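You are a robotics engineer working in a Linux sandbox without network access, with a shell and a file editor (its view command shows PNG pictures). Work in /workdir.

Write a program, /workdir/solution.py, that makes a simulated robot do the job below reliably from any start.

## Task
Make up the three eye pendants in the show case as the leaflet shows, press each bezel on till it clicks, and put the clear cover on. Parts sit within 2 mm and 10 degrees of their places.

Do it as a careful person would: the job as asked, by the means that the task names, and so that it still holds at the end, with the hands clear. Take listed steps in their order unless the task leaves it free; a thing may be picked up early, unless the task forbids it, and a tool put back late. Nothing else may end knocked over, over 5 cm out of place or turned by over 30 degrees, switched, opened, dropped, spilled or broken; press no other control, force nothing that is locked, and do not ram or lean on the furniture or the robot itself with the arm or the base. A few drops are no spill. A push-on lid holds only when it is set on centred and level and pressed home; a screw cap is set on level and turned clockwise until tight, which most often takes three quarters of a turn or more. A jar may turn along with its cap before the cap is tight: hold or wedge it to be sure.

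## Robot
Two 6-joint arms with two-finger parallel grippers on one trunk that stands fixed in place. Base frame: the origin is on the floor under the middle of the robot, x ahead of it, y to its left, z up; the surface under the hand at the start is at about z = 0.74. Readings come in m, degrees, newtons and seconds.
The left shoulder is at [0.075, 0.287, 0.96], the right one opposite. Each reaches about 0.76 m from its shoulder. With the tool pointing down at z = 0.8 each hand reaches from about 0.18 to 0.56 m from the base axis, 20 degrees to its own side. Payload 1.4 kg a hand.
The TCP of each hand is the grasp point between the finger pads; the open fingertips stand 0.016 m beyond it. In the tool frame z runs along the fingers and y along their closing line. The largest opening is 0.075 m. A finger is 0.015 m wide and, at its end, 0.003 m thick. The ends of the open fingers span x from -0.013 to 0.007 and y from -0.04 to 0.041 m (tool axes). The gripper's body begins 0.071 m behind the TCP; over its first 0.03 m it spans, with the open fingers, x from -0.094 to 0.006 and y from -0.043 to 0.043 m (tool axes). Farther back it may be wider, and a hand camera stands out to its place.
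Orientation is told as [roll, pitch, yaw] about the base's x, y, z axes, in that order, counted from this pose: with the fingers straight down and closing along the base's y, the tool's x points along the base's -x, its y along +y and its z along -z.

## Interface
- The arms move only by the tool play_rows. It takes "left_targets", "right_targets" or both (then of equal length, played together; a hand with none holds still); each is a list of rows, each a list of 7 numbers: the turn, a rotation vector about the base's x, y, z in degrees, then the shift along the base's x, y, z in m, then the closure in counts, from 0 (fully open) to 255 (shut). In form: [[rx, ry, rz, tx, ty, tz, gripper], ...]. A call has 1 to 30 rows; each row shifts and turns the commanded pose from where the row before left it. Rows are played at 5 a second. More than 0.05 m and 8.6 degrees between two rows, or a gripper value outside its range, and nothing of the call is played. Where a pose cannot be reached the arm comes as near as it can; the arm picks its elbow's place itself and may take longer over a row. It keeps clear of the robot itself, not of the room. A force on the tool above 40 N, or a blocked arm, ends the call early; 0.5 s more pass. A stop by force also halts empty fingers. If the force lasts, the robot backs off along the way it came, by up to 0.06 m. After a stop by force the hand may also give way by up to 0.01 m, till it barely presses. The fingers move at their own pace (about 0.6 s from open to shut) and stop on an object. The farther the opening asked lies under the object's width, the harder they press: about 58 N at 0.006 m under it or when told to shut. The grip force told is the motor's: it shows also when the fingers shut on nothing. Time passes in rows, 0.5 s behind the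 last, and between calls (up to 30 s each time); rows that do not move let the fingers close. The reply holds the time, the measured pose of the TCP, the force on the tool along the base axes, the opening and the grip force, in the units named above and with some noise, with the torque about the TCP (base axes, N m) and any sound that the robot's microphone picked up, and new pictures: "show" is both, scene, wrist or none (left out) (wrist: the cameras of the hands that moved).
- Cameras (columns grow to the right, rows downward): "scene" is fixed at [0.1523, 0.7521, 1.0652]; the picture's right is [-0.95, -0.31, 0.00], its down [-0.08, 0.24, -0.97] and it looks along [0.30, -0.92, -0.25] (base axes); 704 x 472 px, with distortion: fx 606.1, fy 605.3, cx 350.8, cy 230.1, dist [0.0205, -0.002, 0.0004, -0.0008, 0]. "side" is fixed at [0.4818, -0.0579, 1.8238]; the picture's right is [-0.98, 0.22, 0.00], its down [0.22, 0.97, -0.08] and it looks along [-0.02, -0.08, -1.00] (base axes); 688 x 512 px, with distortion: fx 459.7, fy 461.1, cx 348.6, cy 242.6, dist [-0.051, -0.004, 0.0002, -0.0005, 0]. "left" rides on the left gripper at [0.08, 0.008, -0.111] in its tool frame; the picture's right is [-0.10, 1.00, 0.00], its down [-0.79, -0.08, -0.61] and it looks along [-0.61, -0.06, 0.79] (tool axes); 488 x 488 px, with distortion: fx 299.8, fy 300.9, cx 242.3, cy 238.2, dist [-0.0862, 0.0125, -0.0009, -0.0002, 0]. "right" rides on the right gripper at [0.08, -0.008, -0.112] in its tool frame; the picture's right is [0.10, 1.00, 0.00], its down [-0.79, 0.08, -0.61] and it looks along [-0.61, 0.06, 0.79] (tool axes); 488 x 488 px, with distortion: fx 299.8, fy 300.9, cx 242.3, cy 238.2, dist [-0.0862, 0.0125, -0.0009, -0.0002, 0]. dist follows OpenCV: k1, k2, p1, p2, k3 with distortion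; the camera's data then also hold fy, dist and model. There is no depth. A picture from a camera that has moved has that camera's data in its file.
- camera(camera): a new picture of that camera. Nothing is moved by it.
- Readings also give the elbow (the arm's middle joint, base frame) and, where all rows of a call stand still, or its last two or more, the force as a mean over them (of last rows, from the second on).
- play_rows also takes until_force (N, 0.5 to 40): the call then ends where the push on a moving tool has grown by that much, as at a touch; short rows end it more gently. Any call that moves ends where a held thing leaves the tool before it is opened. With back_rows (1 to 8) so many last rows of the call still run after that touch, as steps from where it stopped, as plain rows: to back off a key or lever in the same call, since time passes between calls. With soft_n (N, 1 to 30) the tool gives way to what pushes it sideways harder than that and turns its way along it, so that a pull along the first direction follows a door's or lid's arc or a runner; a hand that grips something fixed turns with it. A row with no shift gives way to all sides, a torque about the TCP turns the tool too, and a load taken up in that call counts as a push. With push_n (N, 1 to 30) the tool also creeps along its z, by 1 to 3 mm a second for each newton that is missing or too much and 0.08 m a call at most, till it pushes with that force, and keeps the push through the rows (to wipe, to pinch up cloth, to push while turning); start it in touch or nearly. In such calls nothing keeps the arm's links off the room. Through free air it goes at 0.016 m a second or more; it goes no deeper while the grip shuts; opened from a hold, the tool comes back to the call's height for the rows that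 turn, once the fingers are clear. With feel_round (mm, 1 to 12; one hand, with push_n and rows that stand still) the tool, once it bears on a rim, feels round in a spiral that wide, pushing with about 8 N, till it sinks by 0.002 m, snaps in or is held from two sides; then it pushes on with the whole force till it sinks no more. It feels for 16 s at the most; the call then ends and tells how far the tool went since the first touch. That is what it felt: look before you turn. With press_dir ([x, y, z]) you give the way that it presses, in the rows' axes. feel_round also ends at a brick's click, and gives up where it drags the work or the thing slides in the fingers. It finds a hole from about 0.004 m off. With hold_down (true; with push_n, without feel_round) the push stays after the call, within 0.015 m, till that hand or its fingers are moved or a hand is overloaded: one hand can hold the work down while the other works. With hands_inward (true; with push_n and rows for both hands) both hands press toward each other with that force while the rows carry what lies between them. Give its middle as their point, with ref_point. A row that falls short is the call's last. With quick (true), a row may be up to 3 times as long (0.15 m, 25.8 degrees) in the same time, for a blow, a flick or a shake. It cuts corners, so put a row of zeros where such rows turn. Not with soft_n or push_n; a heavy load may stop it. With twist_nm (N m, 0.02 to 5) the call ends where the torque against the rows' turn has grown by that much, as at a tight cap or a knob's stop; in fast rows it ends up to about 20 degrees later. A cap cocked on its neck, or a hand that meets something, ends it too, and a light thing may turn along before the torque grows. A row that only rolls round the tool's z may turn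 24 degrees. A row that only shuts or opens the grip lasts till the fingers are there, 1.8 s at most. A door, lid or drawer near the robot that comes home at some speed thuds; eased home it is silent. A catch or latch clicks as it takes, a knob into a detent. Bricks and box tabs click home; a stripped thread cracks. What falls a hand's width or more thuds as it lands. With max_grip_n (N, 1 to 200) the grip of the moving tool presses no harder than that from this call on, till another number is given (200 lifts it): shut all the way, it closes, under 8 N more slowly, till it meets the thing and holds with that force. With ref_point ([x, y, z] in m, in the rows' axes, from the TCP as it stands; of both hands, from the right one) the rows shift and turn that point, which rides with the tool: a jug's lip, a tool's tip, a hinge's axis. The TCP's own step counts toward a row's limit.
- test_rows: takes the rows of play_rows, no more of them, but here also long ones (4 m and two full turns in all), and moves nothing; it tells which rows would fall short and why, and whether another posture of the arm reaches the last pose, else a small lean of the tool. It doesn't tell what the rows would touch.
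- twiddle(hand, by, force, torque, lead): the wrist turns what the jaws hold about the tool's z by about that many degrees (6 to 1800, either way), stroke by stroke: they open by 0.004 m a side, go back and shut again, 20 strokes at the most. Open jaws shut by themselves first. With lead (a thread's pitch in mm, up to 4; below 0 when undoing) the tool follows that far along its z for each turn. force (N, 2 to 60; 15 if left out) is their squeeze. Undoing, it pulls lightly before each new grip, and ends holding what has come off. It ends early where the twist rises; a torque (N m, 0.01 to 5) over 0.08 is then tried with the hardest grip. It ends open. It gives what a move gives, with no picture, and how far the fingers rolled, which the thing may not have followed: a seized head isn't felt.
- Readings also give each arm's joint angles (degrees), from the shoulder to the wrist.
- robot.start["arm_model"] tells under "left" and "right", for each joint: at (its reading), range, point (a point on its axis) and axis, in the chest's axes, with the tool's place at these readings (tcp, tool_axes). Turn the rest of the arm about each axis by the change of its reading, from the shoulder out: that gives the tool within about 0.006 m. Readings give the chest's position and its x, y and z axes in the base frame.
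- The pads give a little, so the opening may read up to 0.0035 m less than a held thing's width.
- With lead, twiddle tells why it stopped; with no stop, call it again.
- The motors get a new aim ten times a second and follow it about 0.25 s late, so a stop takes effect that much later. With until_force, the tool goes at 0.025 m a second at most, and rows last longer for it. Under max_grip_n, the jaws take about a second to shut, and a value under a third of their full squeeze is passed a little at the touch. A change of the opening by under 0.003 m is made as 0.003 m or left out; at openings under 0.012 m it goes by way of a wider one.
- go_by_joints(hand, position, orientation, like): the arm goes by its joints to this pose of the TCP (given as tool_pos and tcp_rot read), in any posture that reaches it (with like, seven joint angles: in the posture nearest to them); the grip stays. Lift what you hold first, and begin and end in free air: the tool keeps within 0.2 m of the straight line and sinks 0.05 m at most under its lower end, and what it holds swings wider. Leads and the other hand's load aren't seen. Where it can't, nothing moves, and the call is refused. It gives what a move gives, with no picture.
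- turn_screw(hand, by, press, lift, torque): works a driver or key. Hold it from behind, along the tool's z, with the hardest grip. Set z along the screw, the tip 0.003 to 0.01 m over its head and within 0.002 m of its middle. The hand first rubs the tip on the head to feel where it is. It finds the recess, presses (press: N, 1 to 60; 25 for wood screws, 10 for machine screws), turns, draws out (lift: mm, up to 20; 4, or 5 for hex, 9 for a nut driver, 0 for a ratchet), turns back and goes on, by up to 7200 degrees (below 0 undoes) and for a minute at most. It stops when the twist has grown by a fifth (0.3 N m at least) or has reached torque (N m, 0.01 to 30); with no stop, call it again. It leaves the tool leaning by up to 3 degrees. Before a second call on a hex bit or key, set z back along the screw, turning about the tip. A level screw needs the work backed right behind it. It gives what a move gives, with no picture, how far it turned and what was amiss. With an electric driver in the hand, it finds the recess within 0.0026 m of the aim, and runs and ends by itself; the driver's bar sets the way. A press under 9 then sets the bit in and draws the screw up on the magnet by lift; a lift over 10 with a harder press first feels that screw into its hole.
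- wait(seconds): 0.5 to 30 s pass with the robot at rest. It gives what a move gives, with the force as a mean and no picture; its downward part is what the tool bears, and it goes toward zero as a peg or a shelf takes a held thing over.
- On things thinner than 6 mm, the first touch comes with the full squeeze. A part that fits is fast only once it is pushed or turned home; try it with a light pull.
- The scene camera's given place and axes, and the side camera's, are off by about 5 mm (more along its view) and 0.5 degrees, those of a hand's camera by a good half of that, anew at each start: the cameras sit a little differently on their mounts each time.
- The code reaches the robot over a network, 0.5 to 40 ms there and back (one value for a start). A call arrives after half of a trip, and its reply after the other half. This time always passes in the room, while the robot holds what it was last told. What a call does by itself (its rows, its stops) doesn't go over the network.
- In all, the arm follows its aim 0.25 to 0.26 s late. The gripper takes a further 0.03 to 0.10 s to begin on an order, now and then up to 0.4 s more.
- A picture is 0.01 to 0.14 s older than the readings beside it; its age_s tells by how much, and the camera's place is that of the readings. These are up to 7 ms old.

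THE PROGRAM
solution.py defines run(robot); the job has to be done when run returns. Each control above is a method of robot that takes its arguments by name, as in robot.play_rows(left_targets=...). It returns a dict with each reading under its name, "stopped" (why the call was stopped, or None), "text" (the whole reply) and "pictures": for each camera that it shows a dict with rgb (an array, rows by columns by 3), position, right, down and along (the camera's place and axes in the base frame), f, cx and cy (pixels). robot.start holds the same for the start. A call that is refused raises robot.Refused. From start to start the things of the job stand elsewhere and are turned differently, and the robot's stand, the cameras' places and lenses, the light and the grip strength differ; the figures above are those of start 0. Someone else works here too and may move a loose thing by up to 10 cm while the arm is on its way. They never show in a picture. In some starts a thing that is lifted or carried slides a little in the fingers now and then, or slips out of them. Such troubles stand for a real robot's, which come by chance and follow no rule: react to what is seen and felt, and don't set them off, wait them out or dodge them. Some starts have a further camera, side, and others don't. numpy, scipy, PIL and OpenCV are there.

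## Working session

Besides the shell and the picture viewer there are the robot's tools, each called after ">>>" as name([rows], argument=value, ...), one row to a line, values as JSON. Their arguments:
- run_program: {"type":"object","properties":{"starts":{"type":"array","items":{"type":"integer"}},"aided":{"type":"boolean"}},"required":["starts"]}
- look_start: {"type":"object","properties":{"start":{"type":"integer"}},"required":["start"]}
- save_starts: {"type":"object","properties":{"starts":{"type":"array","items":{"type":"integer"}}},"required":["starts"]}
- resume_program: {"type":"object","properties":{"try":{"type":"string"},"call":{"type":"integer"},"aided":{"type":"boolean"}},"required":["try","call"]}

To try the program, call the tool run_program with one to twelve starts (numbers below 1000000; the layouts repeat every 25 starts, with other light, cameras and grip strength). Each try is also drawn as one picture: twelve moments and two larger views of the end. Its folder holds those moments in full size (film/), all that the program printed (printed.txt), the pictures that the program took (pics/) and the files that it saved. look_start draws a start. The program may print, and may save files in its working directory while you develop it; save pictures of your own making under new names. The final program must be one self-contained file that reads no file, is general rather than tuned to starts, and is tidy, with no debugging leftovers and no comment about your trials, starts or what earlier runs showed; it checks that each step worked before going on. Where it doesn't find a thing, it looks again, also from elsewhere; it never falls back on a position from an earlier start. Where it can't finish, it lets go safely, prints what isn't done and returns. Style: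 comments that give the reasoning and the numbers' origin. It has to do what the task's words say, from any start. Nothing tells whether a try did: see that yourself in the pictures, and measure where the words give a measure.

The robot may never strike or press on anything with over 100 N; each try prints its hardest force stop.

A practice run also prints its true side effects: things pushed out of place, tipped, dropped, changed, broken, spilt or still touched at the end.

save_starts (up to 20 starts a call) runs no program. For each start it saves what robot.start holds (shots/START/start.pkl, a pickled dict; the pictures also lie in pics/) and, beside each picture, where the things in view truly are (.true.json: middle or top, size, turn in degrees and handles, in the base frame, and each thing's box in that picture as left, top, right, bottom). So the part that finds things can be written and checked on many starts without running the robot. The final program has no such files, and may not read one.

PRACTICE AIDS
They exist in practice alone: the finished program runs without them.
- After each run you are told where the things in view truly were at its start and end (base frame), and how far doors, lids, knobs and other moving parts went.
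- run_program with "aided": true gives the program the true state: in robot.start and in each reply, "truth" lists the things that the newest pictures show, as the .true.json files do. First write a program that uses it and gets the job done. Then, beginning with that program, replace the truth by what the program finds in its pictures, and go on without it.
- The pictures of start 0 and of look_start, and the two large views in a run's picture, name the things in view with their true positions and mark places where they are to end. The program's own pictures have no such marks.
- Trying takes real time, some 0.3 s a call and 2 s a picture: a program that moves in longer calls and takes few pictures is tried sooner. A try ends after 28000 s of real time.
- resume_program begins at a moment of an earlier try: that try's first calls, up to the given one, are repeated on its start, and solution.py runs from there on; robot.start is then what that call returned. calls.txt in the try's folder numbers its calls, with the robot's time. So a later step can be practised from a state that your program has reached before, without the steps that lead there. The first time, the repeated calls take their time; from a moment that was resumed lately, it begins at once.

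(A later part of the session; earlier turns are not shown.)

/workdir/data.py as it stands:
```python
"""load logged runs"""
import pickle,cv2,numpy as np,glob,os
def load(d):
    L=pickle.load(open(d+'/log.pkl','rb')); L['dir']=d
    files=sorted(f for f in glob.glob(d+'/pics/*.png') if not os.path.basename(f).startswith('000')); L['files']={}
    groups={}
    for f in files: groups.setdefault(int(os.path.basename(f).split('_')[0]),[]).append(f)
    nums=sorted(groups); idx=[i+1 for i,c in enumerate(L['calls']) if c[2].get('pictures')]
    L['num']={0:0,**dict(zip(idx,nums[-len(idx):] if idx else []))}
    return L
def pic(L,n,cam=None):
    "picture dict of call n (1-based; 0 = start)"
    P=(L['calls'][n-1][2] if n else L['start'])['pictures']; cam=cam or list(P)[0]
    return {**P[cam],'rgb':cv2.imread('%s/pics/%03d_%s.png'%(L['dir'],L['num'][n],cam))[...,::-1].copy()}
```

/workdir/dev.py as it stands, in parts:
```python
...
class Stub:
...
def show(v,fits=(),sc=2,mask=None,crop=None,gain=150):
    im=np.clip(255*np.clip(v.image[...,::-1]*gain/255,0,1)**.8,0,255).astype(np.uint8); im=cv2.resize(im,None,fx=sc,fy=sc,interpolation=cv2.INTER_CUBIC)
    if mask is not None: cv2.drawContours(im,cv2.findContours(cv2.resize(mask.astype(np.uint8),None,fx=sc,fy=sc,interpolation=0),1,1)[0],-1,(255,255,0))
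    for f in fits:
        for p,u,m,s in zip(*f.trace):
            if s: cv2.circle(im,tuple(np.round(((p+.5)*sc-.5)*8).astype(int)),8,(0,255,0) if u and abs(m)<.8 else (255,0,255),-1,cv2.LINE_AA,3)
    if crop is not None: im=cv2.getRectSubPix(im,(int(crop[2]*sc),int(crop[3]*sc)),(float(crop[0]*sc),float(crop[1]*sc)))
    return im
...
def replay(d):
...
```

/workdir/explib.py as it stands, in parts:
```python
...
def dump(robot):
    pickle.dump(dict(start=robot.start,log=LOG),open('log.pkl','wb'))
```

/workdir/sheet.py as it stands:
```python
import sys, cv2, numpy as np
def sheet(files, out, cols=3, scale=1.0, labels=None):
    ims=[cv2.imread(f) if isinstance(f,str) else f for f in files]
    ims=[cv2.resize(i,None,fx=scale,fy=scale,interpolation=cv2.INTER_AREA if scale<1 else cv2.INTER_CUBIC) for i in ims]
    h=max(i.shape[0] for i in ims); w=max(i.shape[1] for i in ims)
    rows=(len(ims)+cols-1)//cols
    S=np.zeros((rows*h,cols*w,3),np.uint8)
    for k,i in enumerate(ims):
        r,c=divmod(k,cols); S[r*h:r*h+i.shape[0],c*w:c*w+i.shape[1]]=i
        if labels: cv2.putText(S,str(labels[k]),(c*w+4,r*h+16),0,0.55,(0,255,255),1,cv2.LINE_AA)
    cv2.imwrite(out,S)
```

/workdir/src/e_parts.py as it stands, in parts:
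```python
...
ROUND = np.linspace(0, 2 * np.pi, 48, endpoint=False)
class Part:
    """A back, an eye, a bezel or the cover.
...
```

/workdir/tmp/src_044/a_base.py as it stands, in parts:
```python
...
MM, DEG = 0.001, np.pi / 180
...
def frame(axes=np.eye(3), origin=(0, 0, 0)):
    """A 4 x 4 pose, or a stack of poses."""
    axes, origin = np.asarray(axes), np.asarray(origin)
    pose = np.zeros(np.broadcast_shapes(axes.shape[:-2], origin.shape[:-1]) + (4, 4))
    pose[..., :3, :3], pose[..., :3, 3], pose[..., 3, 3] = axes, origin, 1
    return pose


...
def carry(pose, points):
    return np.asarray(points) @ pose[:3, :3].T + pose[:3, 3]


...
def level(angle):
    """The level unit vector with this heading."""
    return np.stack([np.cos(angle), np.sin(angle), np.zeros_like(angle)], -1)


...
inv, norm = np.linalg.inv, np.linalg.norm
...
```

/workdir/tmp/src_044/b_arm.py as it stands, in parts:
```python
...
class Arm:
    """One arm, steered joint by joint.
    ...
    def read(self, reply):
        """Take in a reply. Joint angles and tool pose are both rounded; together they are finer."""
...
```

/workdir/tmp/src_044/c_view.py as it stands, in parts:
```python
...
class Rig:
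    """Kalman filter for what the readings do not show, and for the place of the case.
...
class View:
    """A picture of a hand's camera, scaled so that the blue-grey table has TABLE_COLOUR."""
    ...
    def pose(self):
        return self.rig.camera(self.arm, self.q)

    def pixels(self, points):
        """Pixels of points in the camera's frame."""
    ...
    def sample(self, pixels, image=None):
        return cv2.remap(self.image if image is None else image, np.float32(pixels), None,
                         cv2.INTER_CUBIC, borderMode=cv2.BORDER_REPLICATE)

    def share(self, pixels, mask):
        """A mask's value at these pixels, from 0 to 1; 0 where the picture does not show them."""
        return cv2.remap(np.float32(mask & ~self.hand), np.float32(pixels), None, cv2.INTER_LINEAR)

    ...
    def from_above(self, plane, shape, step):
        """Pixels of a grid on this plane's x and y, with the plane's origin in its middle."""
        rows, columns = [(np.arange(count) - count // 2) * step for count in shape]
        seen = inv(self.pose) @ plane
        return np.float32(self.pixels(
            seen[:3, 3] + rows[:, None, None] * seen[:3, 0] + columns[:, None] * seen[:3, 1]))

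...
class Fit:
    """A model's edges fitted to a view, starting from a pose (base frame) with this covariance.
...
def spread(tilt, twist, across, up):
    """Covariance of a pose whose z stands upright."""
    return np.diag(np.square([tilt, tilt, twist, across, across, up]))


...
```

```bash
cd /workdir && grep -n -A25 CRASH runs/049_start251/out.txt | cut -c1-170; grep -E "FLIP|side|upend|TROUBLE|runway|fit_in" runs/049_start251/out.txt | cut -c1-150; echo; grep -E "FLIP|side|upend|TROUBLE|runway|move|rolls|edge" runs/049_start256/out.txt | cut -c1-130 | head -90
```

```text
77:145 CRASH Traceback (most recent call last):
78-  File "solution.py", line 1827, in let_go
79-    self.arm.rise(0.03)
80-    ~~~~~~~~~~~~~^^^^^^
81-  File "solution.py", line 272, in rise
82-    self.follow([self.raised(self.q, share * height) for share in (0.2, 0.5, 1)])
83-    ~~~~~~~~~~~^^^^^^^^^^^^^^^^^^^^^^^^^^^^^^^^^^^^^^^^^^^^^^^^^^^^^^^^^^^^^^^^^^
84-  File "solution.py", line 229, in follow
85-    self.play([*aims, aims[-1], path[-1] + self.sag])
86-    ~~~~~~~~~^^^^^^^^^^^^^^^^^^^^^^^^^^^^^^^^^^^^^^^^
87-  File "solution.py", line 219, in play
88-    raise Trouble(f"the {self.name} arm was stopped: {reply['stopped'] or 'out of reach'}")
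89-<run_path>.Trouble: the right arm was stopped: out of reach
90-
91-During handling of the above exception, another exception occurred:
92-
93-Traceback (most recent call last):
94-  File "solution.py", line 2236, in run
95-    dbg('FLIP', part.name); job.use(grip[0]); job.pick(part, *grip[1:]); job.turn_over(part)
96-                                                                         ~~~~~~~~~~~~~^^^^^^
97-  File "solution.py", line 1856, in turn_over
98-    self.let_go(part)
99-    ~~~~~~~~~~~^^^^^^
100-  File "solution.py", line 1829, in let_go
101-    self.arm.rise(0.03)
102-    ~~~~~~~~~~~~~^^^^^^
71 FLIP silver back
82    runway 1.37 [ 0.3  -0.32  0.74] 350.0
95 FLIP orange eye
105    runway 2.02 [ 0.3  -0.04  0.74] 100.0
119 FLIP gold bezel
129    runway 3.24 [ 0.3  -0.16  0.74] 130.0
143 TROUBLE the right arm was stopped: out of reach
    dbg('FLIP', part.name); job.use(grip[0]); job.pick(part, *grip[1:]); job.turn_over(part)
    dbg('TROUBLE', str(t)); job.recover(part)

67 FLIP gold back
77    runway 1.36 [ 0.3  -0.24  0.74] 10.0
81    on edge 17.86 38.0
82    rolls 2 [ 1.63 -0.06 -0.82] 38.2
83    rolls 3 [ 3.96  0.36 -1.19] 38.2
84    rolls 4 [ 9.46  0.64 -2.44] 38.2
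85    rolls 5 [ 21.61   1.22 -10.2 ] 38.2
92 FLIP blue eye
102    runway 1.36 [0.34 0.36 0.74] 10.0
107    on edge 8.21 29.2
108    rolls 2 [ 3.2  -0.12 -0.56] 29.2
109    rolls 3 [ 5.55 -0.19 -0.84] 29.2
110    rolls 4 [10.23 -0.25 -1.06] 29.4
111    rolls 5 [18.98  0.18 -2.48] 29.4
118 FLIP black bezel
128    runway 1.96 [ 0.3  -0.12  0.74] 90.0
132    on edge 18.04 39.9
133    rolls 2 [ 2.61  1.42 -1.08] 39.9
134    rolls 3 [ 4.68  2.11 -1.87] 39.9
135    rolls 4 [12.19  2.67 -4.87] 39.9
136    rolls 5 [22.27  3.04 -9.46] 39.9
146    side gold back 0.61 1.78
149   move gold back right 10.0 5.0 10.0 [ 0.3  -0.24  0.74] 
168   move gold back right 10.0 5.0 10.0 [ 0.3  -0.24  0.74] 
187   move gold back right 10.0 5.0 10.0 [ 0.3  -0.24  0.74] 
206   move gold back right 10.0 5.0 10.0 [ 0.3  -0.24  0.74] 
225   move gold back right 10.0 5.0 10.0 [ 0.3  -0.24  0.74] 
244   move gold back right 10.0 5.0 10.0 [ 0.3  -0.24  0.74] 
264   move gold back right 10.0 5.0 10.0 [ 0.3  -0.24  0.74] 
283   move gold back right 10.0 5.0 10.0 [ 0.3  -0.24  0.74] 
302   move gold back right 10.0 5.0 10.0 [ 0.3  -0.24  0.74] 
321   move gold back right 10.0 5.0 10.0 [ 0.3  -0.24  0.74] 
340   move gold back right 10.0 5.0 10.0 [ 0.3  -0.24  0.74] 
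359   move gold back right 10.0 5.0 10.0 [ 0.3  -0.24  0.74] 
378   move gold back right 10.0 5.0 10.0 [ 0.3  -0.24  0.74] 
398   move gold back right 10.0 5.0 10.0 [ 0.3  -0.24  0.74] 
417   move gold back right 10.0 5.0 10.0 [ 0.3  -0.24  0.74] 
436   move gold back right 10.0 5.0 10.0 [ 0.3  -0.24  0.74] 
```

```bash
cd /workdir && grep -vE "aim|rolls|plan" runs/049_start261/out.txt | awk '$1>=380' | cut -c1-140 | head -120
```

```text
382    perch 1.61 2.82 0.96 0.96 1.0
382    examine blue eye 0.96 1 [304.57 -82.54 742.81] 0.0
382   move blue eye right 40.0 5.0 60.0 None 
386    track 0.97 1 [-2.09  2.12 -1.99]
391    track 0.92 1 [-0.46 -0.03 -0.07]
391    straddle [-0.45 -0.38  0.  ] -0.62 0.13 [-0.4 -1.3  6. ]
392    gripped 28.9 23.6
394    in hand 0.98 1 [-0.31  0.48  0.   -0.15  0.2   0.09] 28.9
396    still 0.82 0.0 0.11 28.9
396    case 0.9 171 surprise 1.25 [-0.   -0.15 -0.19  1.38  0.17 -1.47]
399    landed [ 0.76 -0.36  0.92] [-1.7 -2.   1. ]
404    case 0.94 193 surprise 2.22 [-0.07 -0.21  0.26 -0.2  -3.59 -0.62]
406    case 0.92 192 surprise 1.31 [-0.01 -0.32 -0.    0.75  0.68 -1.16]
406    top 1.0
406    top 0.88
406    off 1.95 0 [ 0.01 -0.98  0.97] [ 0.48 -1.01 -0.09 -0.44] [ 0.53  0.05 -0.14  0.47]
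406   check blue eye 1.08 [ 0.01 -0.98  0.  ]
409    case 0.93 206 surprise 1.46 [-0.06 -0.12  0.18  0.19 -2.13 -0.27]
411    case 0.88 197 surprise 1.31 [-0.1  -0.3  -0.02  0.64  0.9  -0.89]
411    top 1.0
411    top 0.81
411    off 1.99 0 [ 0.07 -1.01  0.98] [ 0.49 -0.86 -0.14 -0.5 ] [ 0.44  0.22 -0.22  0.46]
411   check blue eye 1.11 [ 0.07 -1.01  0.  ]
414    case 0.87 194 surprise 0.64 [-0.07 -0.03 -0.    0.47 -0.52 -0.77]
417    rests [0.16 0.34 0.07] [-1.7 -1.9  2.3] right 60.0 5.0
418    drag 1 1.71
419    drag 2 3.27
420    drag 3 4.82
425    case 0.96 230 surprise 1.39 [-0.02 -0.19  0.16 -0.29 -2.07 -0.26]
427    case 0.91 182 surprise 1.42 [-0.04 -0.28 -0.05  1.22  0.69 -1.41]
427    top 1.0
427    top 0.92
427    off 1.63 0 [-0.61  0.55  0.81] [-0.24  0.46 -0.55  1.01] [ 0.51 -0.04  0.02  0.5 ]
427   check blue eye 0.91 [-0.61  0.55  0.  ]
427 fit_in orange eye
435    perch 20.49 10.1 0.54 0.24 0.28
435    examine orange eye 0.54 1 [319.38 174.02 750.1 ] -0.48
435    perch 9.03 9.55 0.46 0.43 0.19
435    examine orange eye 0.46 1 [334.78 154.77 749.55] 0.07
444    perch 30.47 0.46 0.35 0.39 0.0
444    examine orange eye 0.35 1 [439.13 283.54 740.46] -2.71
444    perch 33.07 -1.87 0.46 0.42 0.0
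444    examine orange eye 0.46 1 [481.73 174.94 738.13] 3.34
446    perch 30.68 0.94 0.46 0.35 0.0
446    examine orange eye 0.46 1 [437.2  287.69 740.94] 0.01
446    perch 34.12 -2.19 0.57 0.36 0.0
446    examine orange eye 0.57 1 [458.46 230.74 737.81] -6.39
448    perch 26.3 -2.52 0.49 0.4 0.0
448    examine orange eye 0.49 1 [480.13 172.18 737.48] 2.23
448    perch 30.67 9.12 0.6 0.32 0.0
448    examine orange eye 0.6 1 [455.56 230.36 749.12] 0.0
451    perch 35.84 -2.49 0.57 0.4 0.0
451    examine orange eye 0.57 1 [483.98 175.88 737.51] -3.97
451    perch 32.52 -7.08 0.5 0.44 0.0
451    examine orange eye 0.5 1 [461.99 232.28 732.92] -2.57
455    perch 21.64 1.11 0.43 0.49 0.0
455    examine orange eye 0.43 1 [479.86 174.5  741.11] -0.02
455    perch 19.43 42.6 0.46 0.29 0.53
455    examine orange eye 0.46 1 [365.13 161.68 782.6 ] 0.0
467    perch 23.58 8.55 0.6 0.49 0.0
467    examine orange eye 0.6 1 [474.5  175.54 748.55] -1.81
467    perch 25.73 39.15 0.44 0.26 0.0
467    examine orange eye 0.44 1 [301.62 124.99 779.15] 3.24
467   move orange eye left 320.0 5.0 340.0 [0.37 0.2  0.74] perched
470    track 0.49 1 [-3.29  1.75  5.97]
473    track 0.49 1 [ 1.77 -0.32 -7.73]
473    straddle [-4.73 -0.87  6.02] 6.02 43.41 [-1.3  0.8  0.7]
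477    track 0.58 1 [-0.87  0.84  3.92]
477    straddle [-0.86 -0.89 -5.7 ] -5.7 35.61 [-0.7 -0.1  0.2]
478    gripped 28.9 23.5
485 fit_in orange eye
488    perch 22.83 30.28 0.31 0.26 0.53
488    examine orange eye 0.31 1 [337.86 158.71 770.28] -1.37
488    perch 32.32 36.75 0.11 0.03 0.57
488    examine orange eye 0.11 1 [343.54  49.73 776.75] -3.12
490    perch 31.65 13.64 0.44 0.29 0.19
490    examine orange eye 0.44 1 [476.02 181.03 753.64] -3.01
490    perch 34.99 30.95 0.28 0.2 0.73
490    examine orange eye 0.28 1 [337.57 152.82 770.95] -2.18
492    perch 10.44 -0.71 0.4 0.44 0.0
492    examine orange eye 0.4 1 [481.82 173.61 739.29] 0.01
501    perch 33.22 3.4 0.53 0.42 0.0
501    examine orange eye 0.53 1 [482.71 177.07 743.4 ] -0.11
503    perch 34.26 -0.47 0.43 0.32 0.0
503    examine orange eye 0.43 1 [437.31 290.12 739.53] -6.79
505    perch 21.51 -1.8 0.46 0.46 0.0
505    examine orange eye 0.46 1 [479.61 172.35 738.2 ] 1.88
505    perch 18.43 42.15 0.28 0.25 0.51
505    examine orange eye 0.28 1 [365.4  160.01 782.15] 0.06
511    perch 35.04 -2.56 0.46 0.29 0.0
511    examine orange eye 0.46 1 [482.18 173.45 737.44] 3.81
511    perch 22.85 2.23 0.38 0.36 0.0
511    examine orange eye 0.38 1 [438.72 282.11 742.23] -1.9
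513    perch 29.27 2.94 0.36 0.28 0.0
513    examine orange eye 0.36 1 [436.69 288.5  742.94] -2.58
513    perch 36.18 3.0 0.47 0.39 0.0
513    examine orange eye 0.47 1 [456.83 232.56 743.  ] -4.03
515    perch 28.89 8.57 0.46 0.42 0.17
515    examine orange eye 0.46 1 [479.58 173.09 748.57] 4.02
545    perch 42.41 4.64 0.39 0.26 0.37
545    examine orange eye 0.39 1 [499.87 616.46 744.64] 5.42
547    perch 29.44 11.07 0.36 0.18 0.2
547    examine orange eye 0.36 1 [490.59 617.59 751.07] 1.84
549    perch 26.03 0.07 0.44 0.22 0.24
549    examine orange eye 0.44 1 [496.99 621.73 740.07] 2.4
549   move orange eye left 340.0 25.0 20.0 [0.49 0.44 0.74] perched
552    track 0.38 1 [ 0.44 -6.26  1.29]
555    track 0.44 1 [-5.79  0.65  2.56]
555    straddle [7.82 5.14 5.99] 5.99 9.91 [-2.2 -1.2  3.6]
560    track 0.44 1 [-11.29   5.67   7.79]
560    straddle [14.93  0.23 -1.08] -1.08 10.63 [-1.7 -1.   1.2]
564    track 0.35 1 [ 7.34 -5.22 -3.17]
564 TROUBLE the orange eye is not where it was
566 fit_in orange eye
569    perch 35.81 3.02 0.44 0.24 0.37
569    examine orange eye 0.44 1 [497.99 621.91 743.02] 0.67
573    perch 27.96 -3.05 0.5 0.28 0.34
573    examine orange eye 0.5 1 [497.68 626.14 736.95] 0.05
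576    perch 34.83 -2.69 0.47 0.38 0.0
576    examine orange eye 0.47 1 [484.74 177.66 737.31] -3.48
```

```bash
cd /workdir && cat s.sh pv.py t34.py; grep -E "FLIP|side|upend|TROUBLE|runway" runs/049_start261/out.txt | cut -c1-130 | head -30; echo;  grep -E "FLIP|side|upend|TROUBLE|runway" runs/049_start262/out.txt | cut -c1-130 | head -40
```

```text
#!/bin/bash
# s.sh run_start from to [exclude] : log lines
d=$(ls -d runs/*$1 | tail -1); awk -v a=$2 -v b=$3 '$1>=a && $1<=b' $d/out.txt | grep -vE "${4:-   case|   top|plan| aim|   lug}" | sed -E 's/ +/ /g; s/\[ /[/g; s/ \]/]/g' | cut -c1-${5:-125}
"python pv.py dir n1 n2 ... [-c cx,cy,w,h] [-s scale] [-k cols]: montage of a run's pictures"
import sys,glob,cv2,numpy as np
from sheet import sheet
from data import *
a=sys.argv[1:]; o={'-c':'244,170,300,300','-s':'1.3','-k':'4'}
for k in o:
    if k in a: i=a.index(k); o[k]=a[i+1]; del a[i:i+2]
cx,cy,w,h=map(int,o['-c'].split(',')); ims=[]; L=load(a[0])
for n in a[1:]:
    im=cv2.getRectSubPix(pic(L,int(n))['rgb'][...,::-1].copy(),(w,h),(cx,cy)).astype(float)
    ims.append(np.clip(255*(im/np.percentile(im,99.5))**.75,0,255).astype(np.uint8))
sheet(ims,'tmp/s.png',int(o['-k']),float(o['-s']),a[1:])
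from dev import *
d=sys.argv[1]; ns=list(map(int,sys.argv[2:])); L,rig,views=replay(d); N={n:k for n,a,k in L['notes'] if 'pose' in k}; ims=[]
for v in views:
    if v.n in ns:
        name=N[v.n]['part']; P=Part(*name.split()[::-1]) if name!='cover' else Part('cover','gold'); p=N[v.n]['pose']
        f=Fit(v,P.round_edges,p,spread(1e-3,1e-3,.01*MM,.01*MM),(1.5,)); c=v.pixels(carry(f.seen,P.height*Z))
        ims.append(show(v,[f],3,crop=(*c,130,130),gain=170))
sheet(ims,'tmp/s.png',5,1,[str(n) for n in ns])
97 TROUBLE the left arm was stopped: stopped in row 1 (left hand): the held thing left the tool; the commanded pose is now the mea
98 TROUBLE the left arm was stopped: stopped in row 1 (left hand): the held thing left the tool; the commanded pose is now the mea
123 FLIP silver back
127 TROUBLE the silver back is not where it was
133 FLIP orange eye
143    runway 1.36 [0.3  0.4  0.74] 20.0
158 FLIP gold bezel
168    runway 1.36 [ 0.3  -0.28  0.74] 10.0
238    side silver back 1.37 0.99
372 TROUBLE the blue eye does not come down in its place
564 TROUBLE the orange eye is not where it was
658 TROUBLE the orange eye is nowhere to be seen
667   upend orange eye left 340.0 40.0
685 TROUBLE the orange eye is not where it was
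690   upend orange eye right 90.0 45.0
699 TROUBLE the orange eye is not where it was
705   upend orange eye left 20.0 40.0
712 TROUBLE the orange eye is not where it was
717   upend orange eye left 300.0 40.0
727 TROUBLE the orange eye is not where it was
732   upend orange eye left 260.0 40.0
748 TROUBLE the orange eye is not where it was
753   upend orange eye left 350.0 40.0
763 TROUBLE the orange eye is not where it was
768   upend orange eye right 100.0 45.0
789 TROUBLE the orange eye is not where it was
795   upend orange eye left 310.0 40.0
802 TROUBLE the orange eye is not where it was

88 FLIP silver back
100    runway 1.36 [ 0.3  -0.2   0.74] 20.0
115 FLIP orange eye
126    runway 1.8 [ 0.3  -0.12  0.74] 80.0
140 FLIP gold bezel
150    runway 2.09 [ 0.3  -0.04  0.74] 100.0
193    side silver back 0.8 1.84
196   upend silver back right 100.0 40.0
199 TROUBLE the silver back is not where it was
208    side silver back 0.75 1.83
211   upend silver back right 310.0 40.0
221    runway 1.36 [ 0.3  -0.2   0.74] 20.0
239    side silver back 0.2 1.67
244   upend silver back right 70.0 40.0
254    runway 1.36 [ 0.3  -0.2   0.74] 20.0
271    side silver back 1.78 1.44
311 TROUBLE the silver back is not where it was
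321    side silver back 0.7 0.71
470 TROUBLE the orange eye is not where it was
482 TROUBLE the jaws shut to 0 mm, which is not the orange eye
505 TROUBLE the jaws shut to 34 mm, which is not the orange eye
517 TROUBLE the orange eye is not where it was
646 TROUBLE the orange eye is nowhere to be seen
690   upend orange eye left 310.0 40.0
705 TROUBLE the orange eye is not where it was
711   upend orange eye right 40.0 40.0
722 TROUBLE the orange eye is not where it was
727   upend orange eye left 0.0 40.0
743 TROUBLE the orange eye is not where it was
749   upend orange eye right 0.0 40.0
756 TROUBLE the orange eye is not where it was
761   upend orange eye left 260.0 40.0
770 TROUBLE the orange eye is not where it was
```

```bash
cd /workdir && ./s.sh 049_start261 658 750 | head -70; cat t94.py; cat > t101.py <<'E'
"overlay logged poses: t101.py dir overturned n.."
from dev import *
d=sys.argv[1]; ns=list(map(int,sys.argv[3:])); L,rig,views=replay(d); N={n:k for n,a,k in L['notes'] if 'pose' in k and 'part' in k}; ims=[]; lab=[]
name=None
for v in views:
    if v.n in N: name=N[v.n]['part']; p=N[v.n]['pose']
    if v.n in ns:
        P=Part(*name.split()[::-1]); P.overturned=sys.argv[2]=='1'
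        f=Fit(v,P.round_edges,p,spread(1e-3,1e-3,.01*MM,.01*MM),(1.5,)); c=v.pixels(carry(f.seen,P.height*Z/2))
        ims.append(show(v,[f],2,crop=(*c,130,130),gain=230)); lab.append(str(v.n))
sheet(ims,'tmp/s.png',6,1,lab)
E
python -W ignore t101.py runs/049_start261 1 467 549 667 670 675 680 685 690 694 699 705 712
```

```text
658 TROUBLE the orange eye is nowhere to be seen
660 fit_in orange eye
664 perch 4.9 -5.85 0.94 1.0 1.0
664 examine orange eye 1.0 1 [390.25 194.27 732.98] 0.0
667 perch 0.68 -5.7 1.0 1.0 0.97
667 examine orange eye 1.0 1 [391.59 193.21 734.53] 0.0
667 upend orange eye left 340.0 40.0
670 track 0.75 1 [-3.9 1.49 1.98]
674 track 0.5 1 [-1.6 -0.29 -1.21]
677 track 0.56 1 [-5.26 3.73 3.92]
677 straddle [12.14 -0.59 0.] 0.79 -0.0 [-9.1 1.7 13.9]
682 track 0.5 1 [6.84 -4.73 -4.62]
685 track 0.44 1 [0.31 -0.22 -0.21]
685 TROUBLE the orange eye is not where it was
687 fit_in orange eye
690 perch 5.54 -4.95 1.0 1.0 0.94
690 examine orange eye 1.0 1 [391.22 192.18 733.5] 0.0
690 upend orange eye right 90.0 45.0
694 track 0.71 1 [-2.48 0.09 3.37]
699 track 0.48 1 [3.96 -7.55 3.97]
699 TROUBLE the orange eye is not where it was
701 fit_in orange eye
705 perch 6.04 -5.98 1.0 1.0 0.95
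705 examine orange eye 1.0 1 [391.93 193.2 733.45] 0.0
705 upend orange eye left 20.0 40.0
708 track 0.73 1 [-5.25 -1.39 3.44]
712 track 0.38 1 [-4.24 -0.24 -0.07]
712 TROUBLE the orange eye is not where it was
714 fit_in orange eye
717 perch 6.05 -5.42 1.0 1.0 0.94
717 examine orange eye 1.0 1 [391.35 193.46 733.44] 0.0
717 upend orange eye left 300.0 40.0
720 track 0.71 1 [-2.77 2.23 1.88]
724 track 0.56 1 [-1.47 -1.56 -1.5]
727 track 0.44 1 [-0.65 3.87 3.18]
727 TROUBLE the orange eye is not where it was
729 fit_in orange eye
732 perch 5.54 -4.98 1.0 1.0 0.94
732 examine orange eye 1.0 1 [391.98 192.56 734.27] 0.0
732 upend orange eye left 260.0 40.0
735 track 0.73 1 [-3.11 3.03 -0.41]
740 track 0.56 1 [-0.79 0.65 -0.74]
743 track 0.52 1 [-0.4 -1.07 -0.37]
748 track 0.44 1 [4.27 5.74 4.94]
748 TROUBLE the orange eye is not where it was
750 fit_in orange eye
"iris share at examine: logged examines + false sightings of the dataset"
from dev import *
def iris(v,part,pose):
    pu,ir=[v.sample(v.pixels(carry(inv(v.pose)@pose,level(ROUND)*r*MM+h*MM*Z))[None]).max(-1) for r,h in((3.5,10.9),(7.5,9.5))]
    return np.median(ir)/max(np.median(pu),.01)
def tile(v,pose):
    px=v.from_above(frame(origin=pose[:3,3]+.007*Z),(110,110),.0005); return np.uint8(255*np.clip(v.sample(px)[...,::-1]*.7,0,1)**.8)
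def one(d):
    L=load(d); out=[]
    want=[(n,k,a) for n,a,k in L['notes'] if k.get('stage')=='examine' and 'eye' in k['part']]
    robot=Stub(L); arms={n:Arm(robot,n) for n in('left','right')}; rig=Rig(robot,arms.values()); S={n:k['rig'] for n,a,k in L['notes'] if 'rig' in k}
    for n,(name,kw,r) in enumerate(L['calls'],1):
        if 'time' in r:
            for a in arms.values(): a.read(r)
        for m,k,a in want:
            if m==n:
                c=[c for c in r['pictures'] if c in arms][0]; rig.state=S[n].copy(); v=View(rig,arms[c],pic(L,n,c)); p=Part('eye',k['part'].split()[0])
                out.append((iris(v,p,k['pose']),d[5:],n,p.colour,tile(v,k['pose'])))
    return out
if __name__=='__main__':
    D=[d for r in('036','037','038','039','043') for d in sorted(glob.glob('runs/%s_start*'%r)) if os.path.isdir(d)]
    R=sorted(sum(multiprocessing.Pool(2).map(one,D),[]),key=lambda r:r[0])
    print(len(R),np.array([r[0] for r in R[:50]]))
    ims=[r[4] for r in R[:36]]; lab=['%.2f %s'%(r[0],r[3][0]) for r in R[:36]]
    print([r[1:3] for r in R[:24]])
    for r in sorted(pickle.load(open('tmp/det.pkl','rb')),key=lambda r:-r[5])[1:80]:
        s=[s for s in pickle.load(open(glob.glob('tmp/det/%s_start%s.pkl'%tuple(r[1].split('_')))[0],'rb')) if s['n']==r[2]][0]; v=View(s['rig'],s['arm'],s['pic'])
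        col,kind=r[0].split(); p=Part(kind,col)
        sc,pose=max([x for x in sightings(v,p) if norm((x[1][:3,3]-r[9])[:2])>=.025],key=lambda x:x[0])
        if examine(v,p,pose): ims.append(tile(v,p.pose)); lab.append('F %.2f %s'%(iris(v,p,p.pose),col[0]))
    sheet(ims,'tmp/s.png',12,1,lab)
```

View /workdir/tmp/s.png

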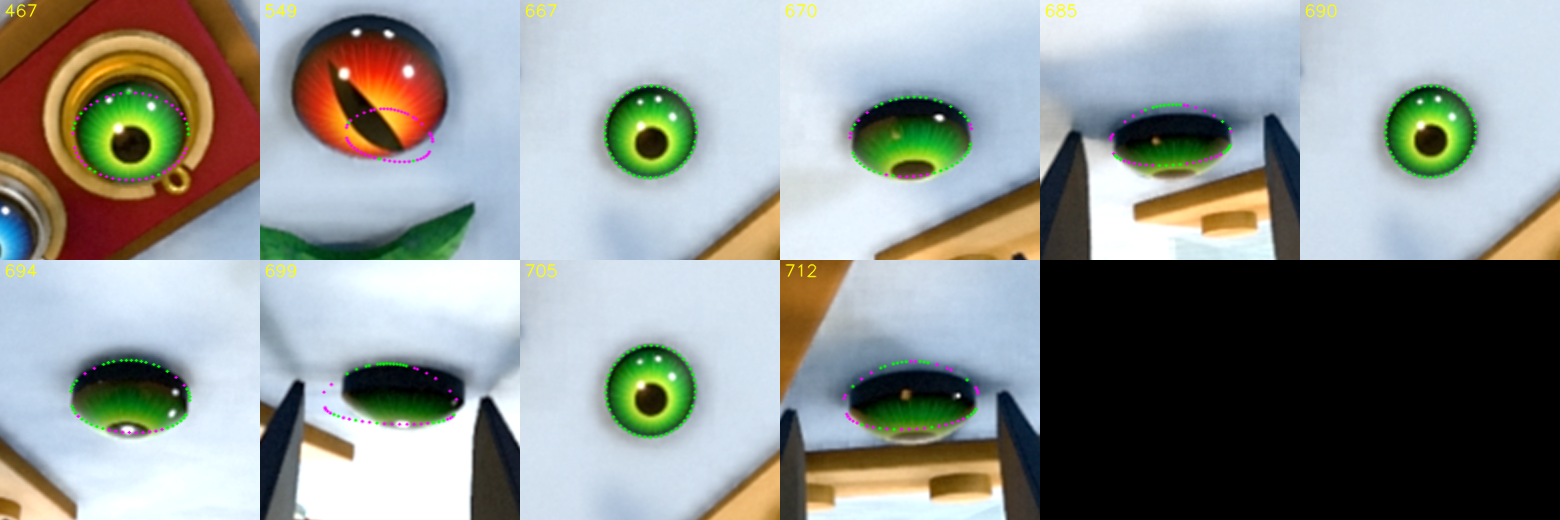

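```bash
cd /workdir && cat > t102.py <<'E'
"logged eye examines: share, contrast, colour share"
from dev import *
import multiprocessing
def tile(v,pose):
    px=v.from_above(frame(origin=pose[:3,3]+.007*Z),(110,110),.0005); return np.uint8(255*np.clip(v.sample(px)[...,::-1]*.7,0,1)**.8)
def one(d):
    L=load(d); out=[]
    want=[(n,k,a) for n,a,k in L['notes'] if k.get('stage')=='examine' and 'eye' in k['part']]
    robot=Stub(L); arms={n:Arm(robot,n) for n in('left','right')}; rig=Rig(robot,arms.values()); S={n:k['rig'] for n,a,k in L['notes'] if 'rig' in k}
    for n,(name,kw,r) in enumerate(L['calls'],1):
        if 'time' in r:
            for a in arms.values(): a.read(r)
        for m,k,a in want:
            if m==n:
                c=[c for c in r['pictures'] if c in arms][0]; rig.state=S[n].copy(); v=View(rig,arms[c],pic(L,n,c)); p=Part('eye',k['part'].split()[0])
                rings = np.array([level(ROUND) * radius + height * Z for radius, height in ((3.5, 10.9), (7.5, 9.5),(9.5,8.5))]) * MM
                px=v.pixels(carry(inv(v.pose)@k['pose'],rings)); pu,ir,_=np.median(v.sample(px).max(-1),axis=1)
                cs=v.share(px,v.has[p.colour]).mean(1); dark=v.share(px,v.has['black']).mean(1)
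                out.append(dict(share=a[2],con=ir/max(pu,.01),c1=cs[1],c2=cs[2],dark=dark[0],d=d[5:],n=n,col=p.colour,tile=tile(v,k['pose'])))
    return out
if __name__=='__main__':
    D=[d for r in('028','029','032','036','037','038','039','043','045','049') for d in sorted(glob.glob('runs/%s_start*'%r)) if os.path.isdir(d)]
    R=sum(multiprocessing.Pool(2).map(one,D),[]); pickle.dump(R,open('tmp/eyes.pkl','wb')); print(len(R))
E
python -W ignore t102.py && python -W ignore - <<'E'
from dev import *
R=[r for r in pickle.load(open('tmp/eyes.pkl','rb')) if r['con']>2.5 and r['share']>.4]
print(len(R)); A=sorted(R,key=lambda r:r['share'])[:24]; B=sorted(R,key=lambda r:r['c2'])[:24]
sheet([r['tile'] for r in A+B],'tmp/s.png',12,1.15,['%.2f %.2f %s'%(r['share'],r['c2'],r['col'][0]) for r in A+B])
for r in A+B: print(r['d'][:3]+r['d'][9:],r['n'],r['col'][0],*['%.2f'%r[k] for k in('share','c1','c2','dark')],end=' | ')
E
```

```text
853
744
049262 511 o 0.40 0.00 0.00 0.79 | 049261 467 o 0.44 0.00 0.00 1.00 | 049261 549 o 0.44 0.36 0.40 0.83 | 049262 489 o 0.47 0.00 0.00 0.90 | 049262 464 o 0.49 0.00 0.00 1.00 | 049262 475 o 0.51 0.00 0.00 1.00 | 049262 522 o 0.56 0.00 0.00 1.00 | 036147 58 g 0.62 1.00 1.00 0.94 | 036147 74 g 0.64 1.00 1.00 0.90 | 036147 66 g 0.67 1.00 1.00 0.90 | 039222 58 g 0.68 1.00 1.00 0.98 | 032147 58 g 0.71 1.00 1.00 0.94 | 036145 72 o 0.74 0.87 0.73 0.90 | 039220 58 g 0.76 1.00 1.00 0.72 | 032144 60 b 0.78 0.92 1.00 0.80 | 039220 265 b 0.79 0.40 0.42 0.26 | 039219 60 b 0.79 0.93 1.00 0.77 | 028120 65 g 0.86 1.00 1.00 0.85 | 028123 67 o 0.88 0.93 1.00 0.80 | 039213 242 o 0.88 0.74 0.69 0.24 | 039213 312 o 0.88 0.78 0.71 0.62 | 039220 86 o 0.88 1.00 0.93 0.98 | 032144 213 g 0.89 1.00 1.00 0.85 | 037158 80 o 0.89 1.00 0.93 1.00 | 049261 467 o 0.44 0.00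 0.00 1.00 | 049261 667 o 1.00 0.00 0.00 0.65 | 049261 690 o 1.00 0.00 0.00 0.70 | 049261 705 o 1.00 0.00 0.00 0.75 | 049261 717 o 1.00 0.00 0.00 0.78 | 049261 732 o 1.00 0.00 0.00 0.79 | 049261 753 o 1.00 0.00 0.00 0.64 | 049261 768 o 1.00 0.00 0.00 0.73 | 049261 795 o 1.00 0.00 0.00 0.86 | 049262 464 o 0.49 0.00 0.00 1.00 | 049262 475 o 0.51 0.00 0.00 1.00 | 049262 489 o 0.47 0.00 0.00 0.90 | 049262 511 o 0.40 0.00 0.00 0.79 | 049262 522 o 0.56 0.00 0.00 1.00 | 049262 690 o 1.00 0.00 0.00 0.75 | 049262 711 o 1.00 0.00 0.00 0.68 | 049262 727 o 1.00 0.00 0.00 0.71 | 049262 749 o 1.00 0.00 0.00 0.63 | 049262 761 o 1.00 0.00 0.00 0.80 | 049261 549 o 0.44 0.36 0.40 0.83 | 039220 265 b 0.79 0.40 0.42 0.26 | 039216 65 g 1.00 0.46 0.47 0.31 | 037157 68 b 1.00 0.62 0.61 0.73 | 039213 239 o 0.92 0.69 0.65 0.21 | 
```

View /workdir/tmp/s.png

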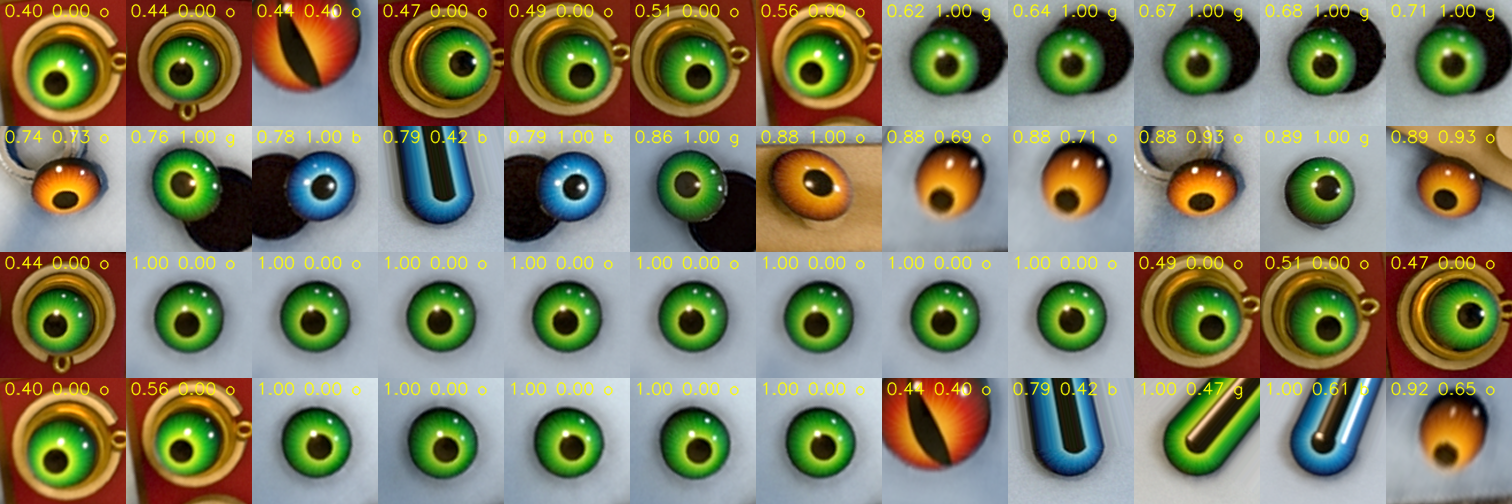

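```bash
cd /workdir && ./s.sh 049_start262 186 325 "   case|   top|plan| aim|   lug|still" | head -90; python pv.py runs/049_start262 193 208 218 237 239 251 269 271 319 321 -k 5 -s 1.0
```

```text
186 off 0.77 0 [-0.2 -0.97 0.93] [0.29 -1.17 -0.11 -0.33] [0.59 -0.16 0.04 0.64]
186 check gold back 0.41 [-0.2 -0.97 0.]
186 fit_in silver back
189 examine silver back 0.7 0.75 [306.22 -197.87 741.06] -124.0
193 side silver back 0.8 1.84
196 examine silver back 0.94 0.9 [307.36 -196.57 737.04] -123.0
196 upend silver back right 100.0 40.0
199 track 0.48 0.74 [-3.7 2.46 0.53]
199 TROUBLE the silver back is not where it was
201 fit_in silver back
204 examine silver back 0.79 0.98 [306.52 -197.1 737.38] -124.0
208 side silver back 0.75 1.83
211 examine silver back 0.71 0.98 [305.37 -197.6 738.63] -124.0
211 upend silver back right 310.0 40.0
214 track 0.98 0.39 [-1.38 4.5 5.44]
218 track 0.94 -0.08 [1.64 -2.69 -1.97]
218 straddle [-0.86 0.39 0.] 0.96 3.05 [-3.3 -0.7 7.1]
219 gripped 38.0 21.4
221 in hand 0.55 -0.17 [-0.39 -0.11 0. -0.52 0.25 0.53] 38.0
221 runway 1.36 [0.3 -0.2 0.74] 20.0
225 on edge 25.6 38.2
226 rolls 2 [12.21 0.03 -12.08] 38.2
227 rolls 3 [23.65 -0.16 -19.3] 38.2
230 fit_in silver back
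233 examine silver back 0.66 0.22 [305.52 -198.33 740.33] -60.0
235 examine silver back 0.77 0.3 [305.03 -197.95 740.33] -58.0
239 side silver back 0.2 1.67
242 examine silver back 0.79 0.17 [306.95 -197.74 735.35] -146.0
244 examine silver back 0.88 0.83 [305.36 -197.18 738.06] -57.0
244 upend silver back right 70.0 40.0
247 track 0.75 0.78 [-0.07 -2.11 2.38]
251 track 0.85 -0.51 [0.07 4.7 -1.6]
251 straddle [2.3 -1.8 0.] 1.66 0.51 [-4. -1.9 8.9]
252 gripped 38.0 22.2
254 in hand 0.69 0.31 [-0.6 -0.34 0. -0.03 -0.08 0.05] 38.0
254 runway 1.36 [0.3 -0.2 0.74] 20.0
258 on edge 18.93 38.3
259 rolls 2 [3.9 -0.29 -1.6] 38.2
260 rolls 3 [7.42 -0.37 -3.16] 38.2
261 rolls 4 [22.89 -0.56 -12.73] 38.3
264 fit_in silver back
267 examine silver back 0.84 0.97 [310.15 -199.28 737.79] 150.0
271 side silver back 1.78 1.44
274 examine silver back 0.86 0.96 [310.77 -198.74 735.71] 150.0
274 move silver back right 50.0 5.0 310.0 [0.37 -0.12 0.74] 
277 track 0.83 0.97 [-0.76 1.63 4.31]
281 track 0.81 0.79 [-0.66 -0.78 -0.14]
281 straddle [1.24 0.16 0.] 0.54 0.42 [-1.1 1.4 5.2]
282 gripped 37.6 20.9
284 in hand 0.57 0.26 [0.3 0.01 0. -0.29 -0.22 0.21] 37.5
290 fit_in silver back
293 examine silver back 0.83 0.5 [377.09 -118.53 732.45] 48.0
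293 move silver back left 340.0 20.0 300.0 None 
297 track 0.52 -0.07 [8.58 -9.18 -3.94]
301 track 0.56 0.08 [7.66 2.91 -5.5]
304 track 0.56 0.07 [-0. -0.25 -0.09]
311 track 0.48 0.09 [-6.04 2.23 4.06]
311 TROUBLE the silver back is not where it was
313 fit_in silver back
317 examine silver back 0.58 0.54 [375.54 -117.6 729.55] 47.0
321 side silver back 0.7 0.71
324 examine silver back 0.78 0.53 [377.3 -118.7 733.52] 48.0
324 move silver back right 90.0 20.0 50.0 None 
```

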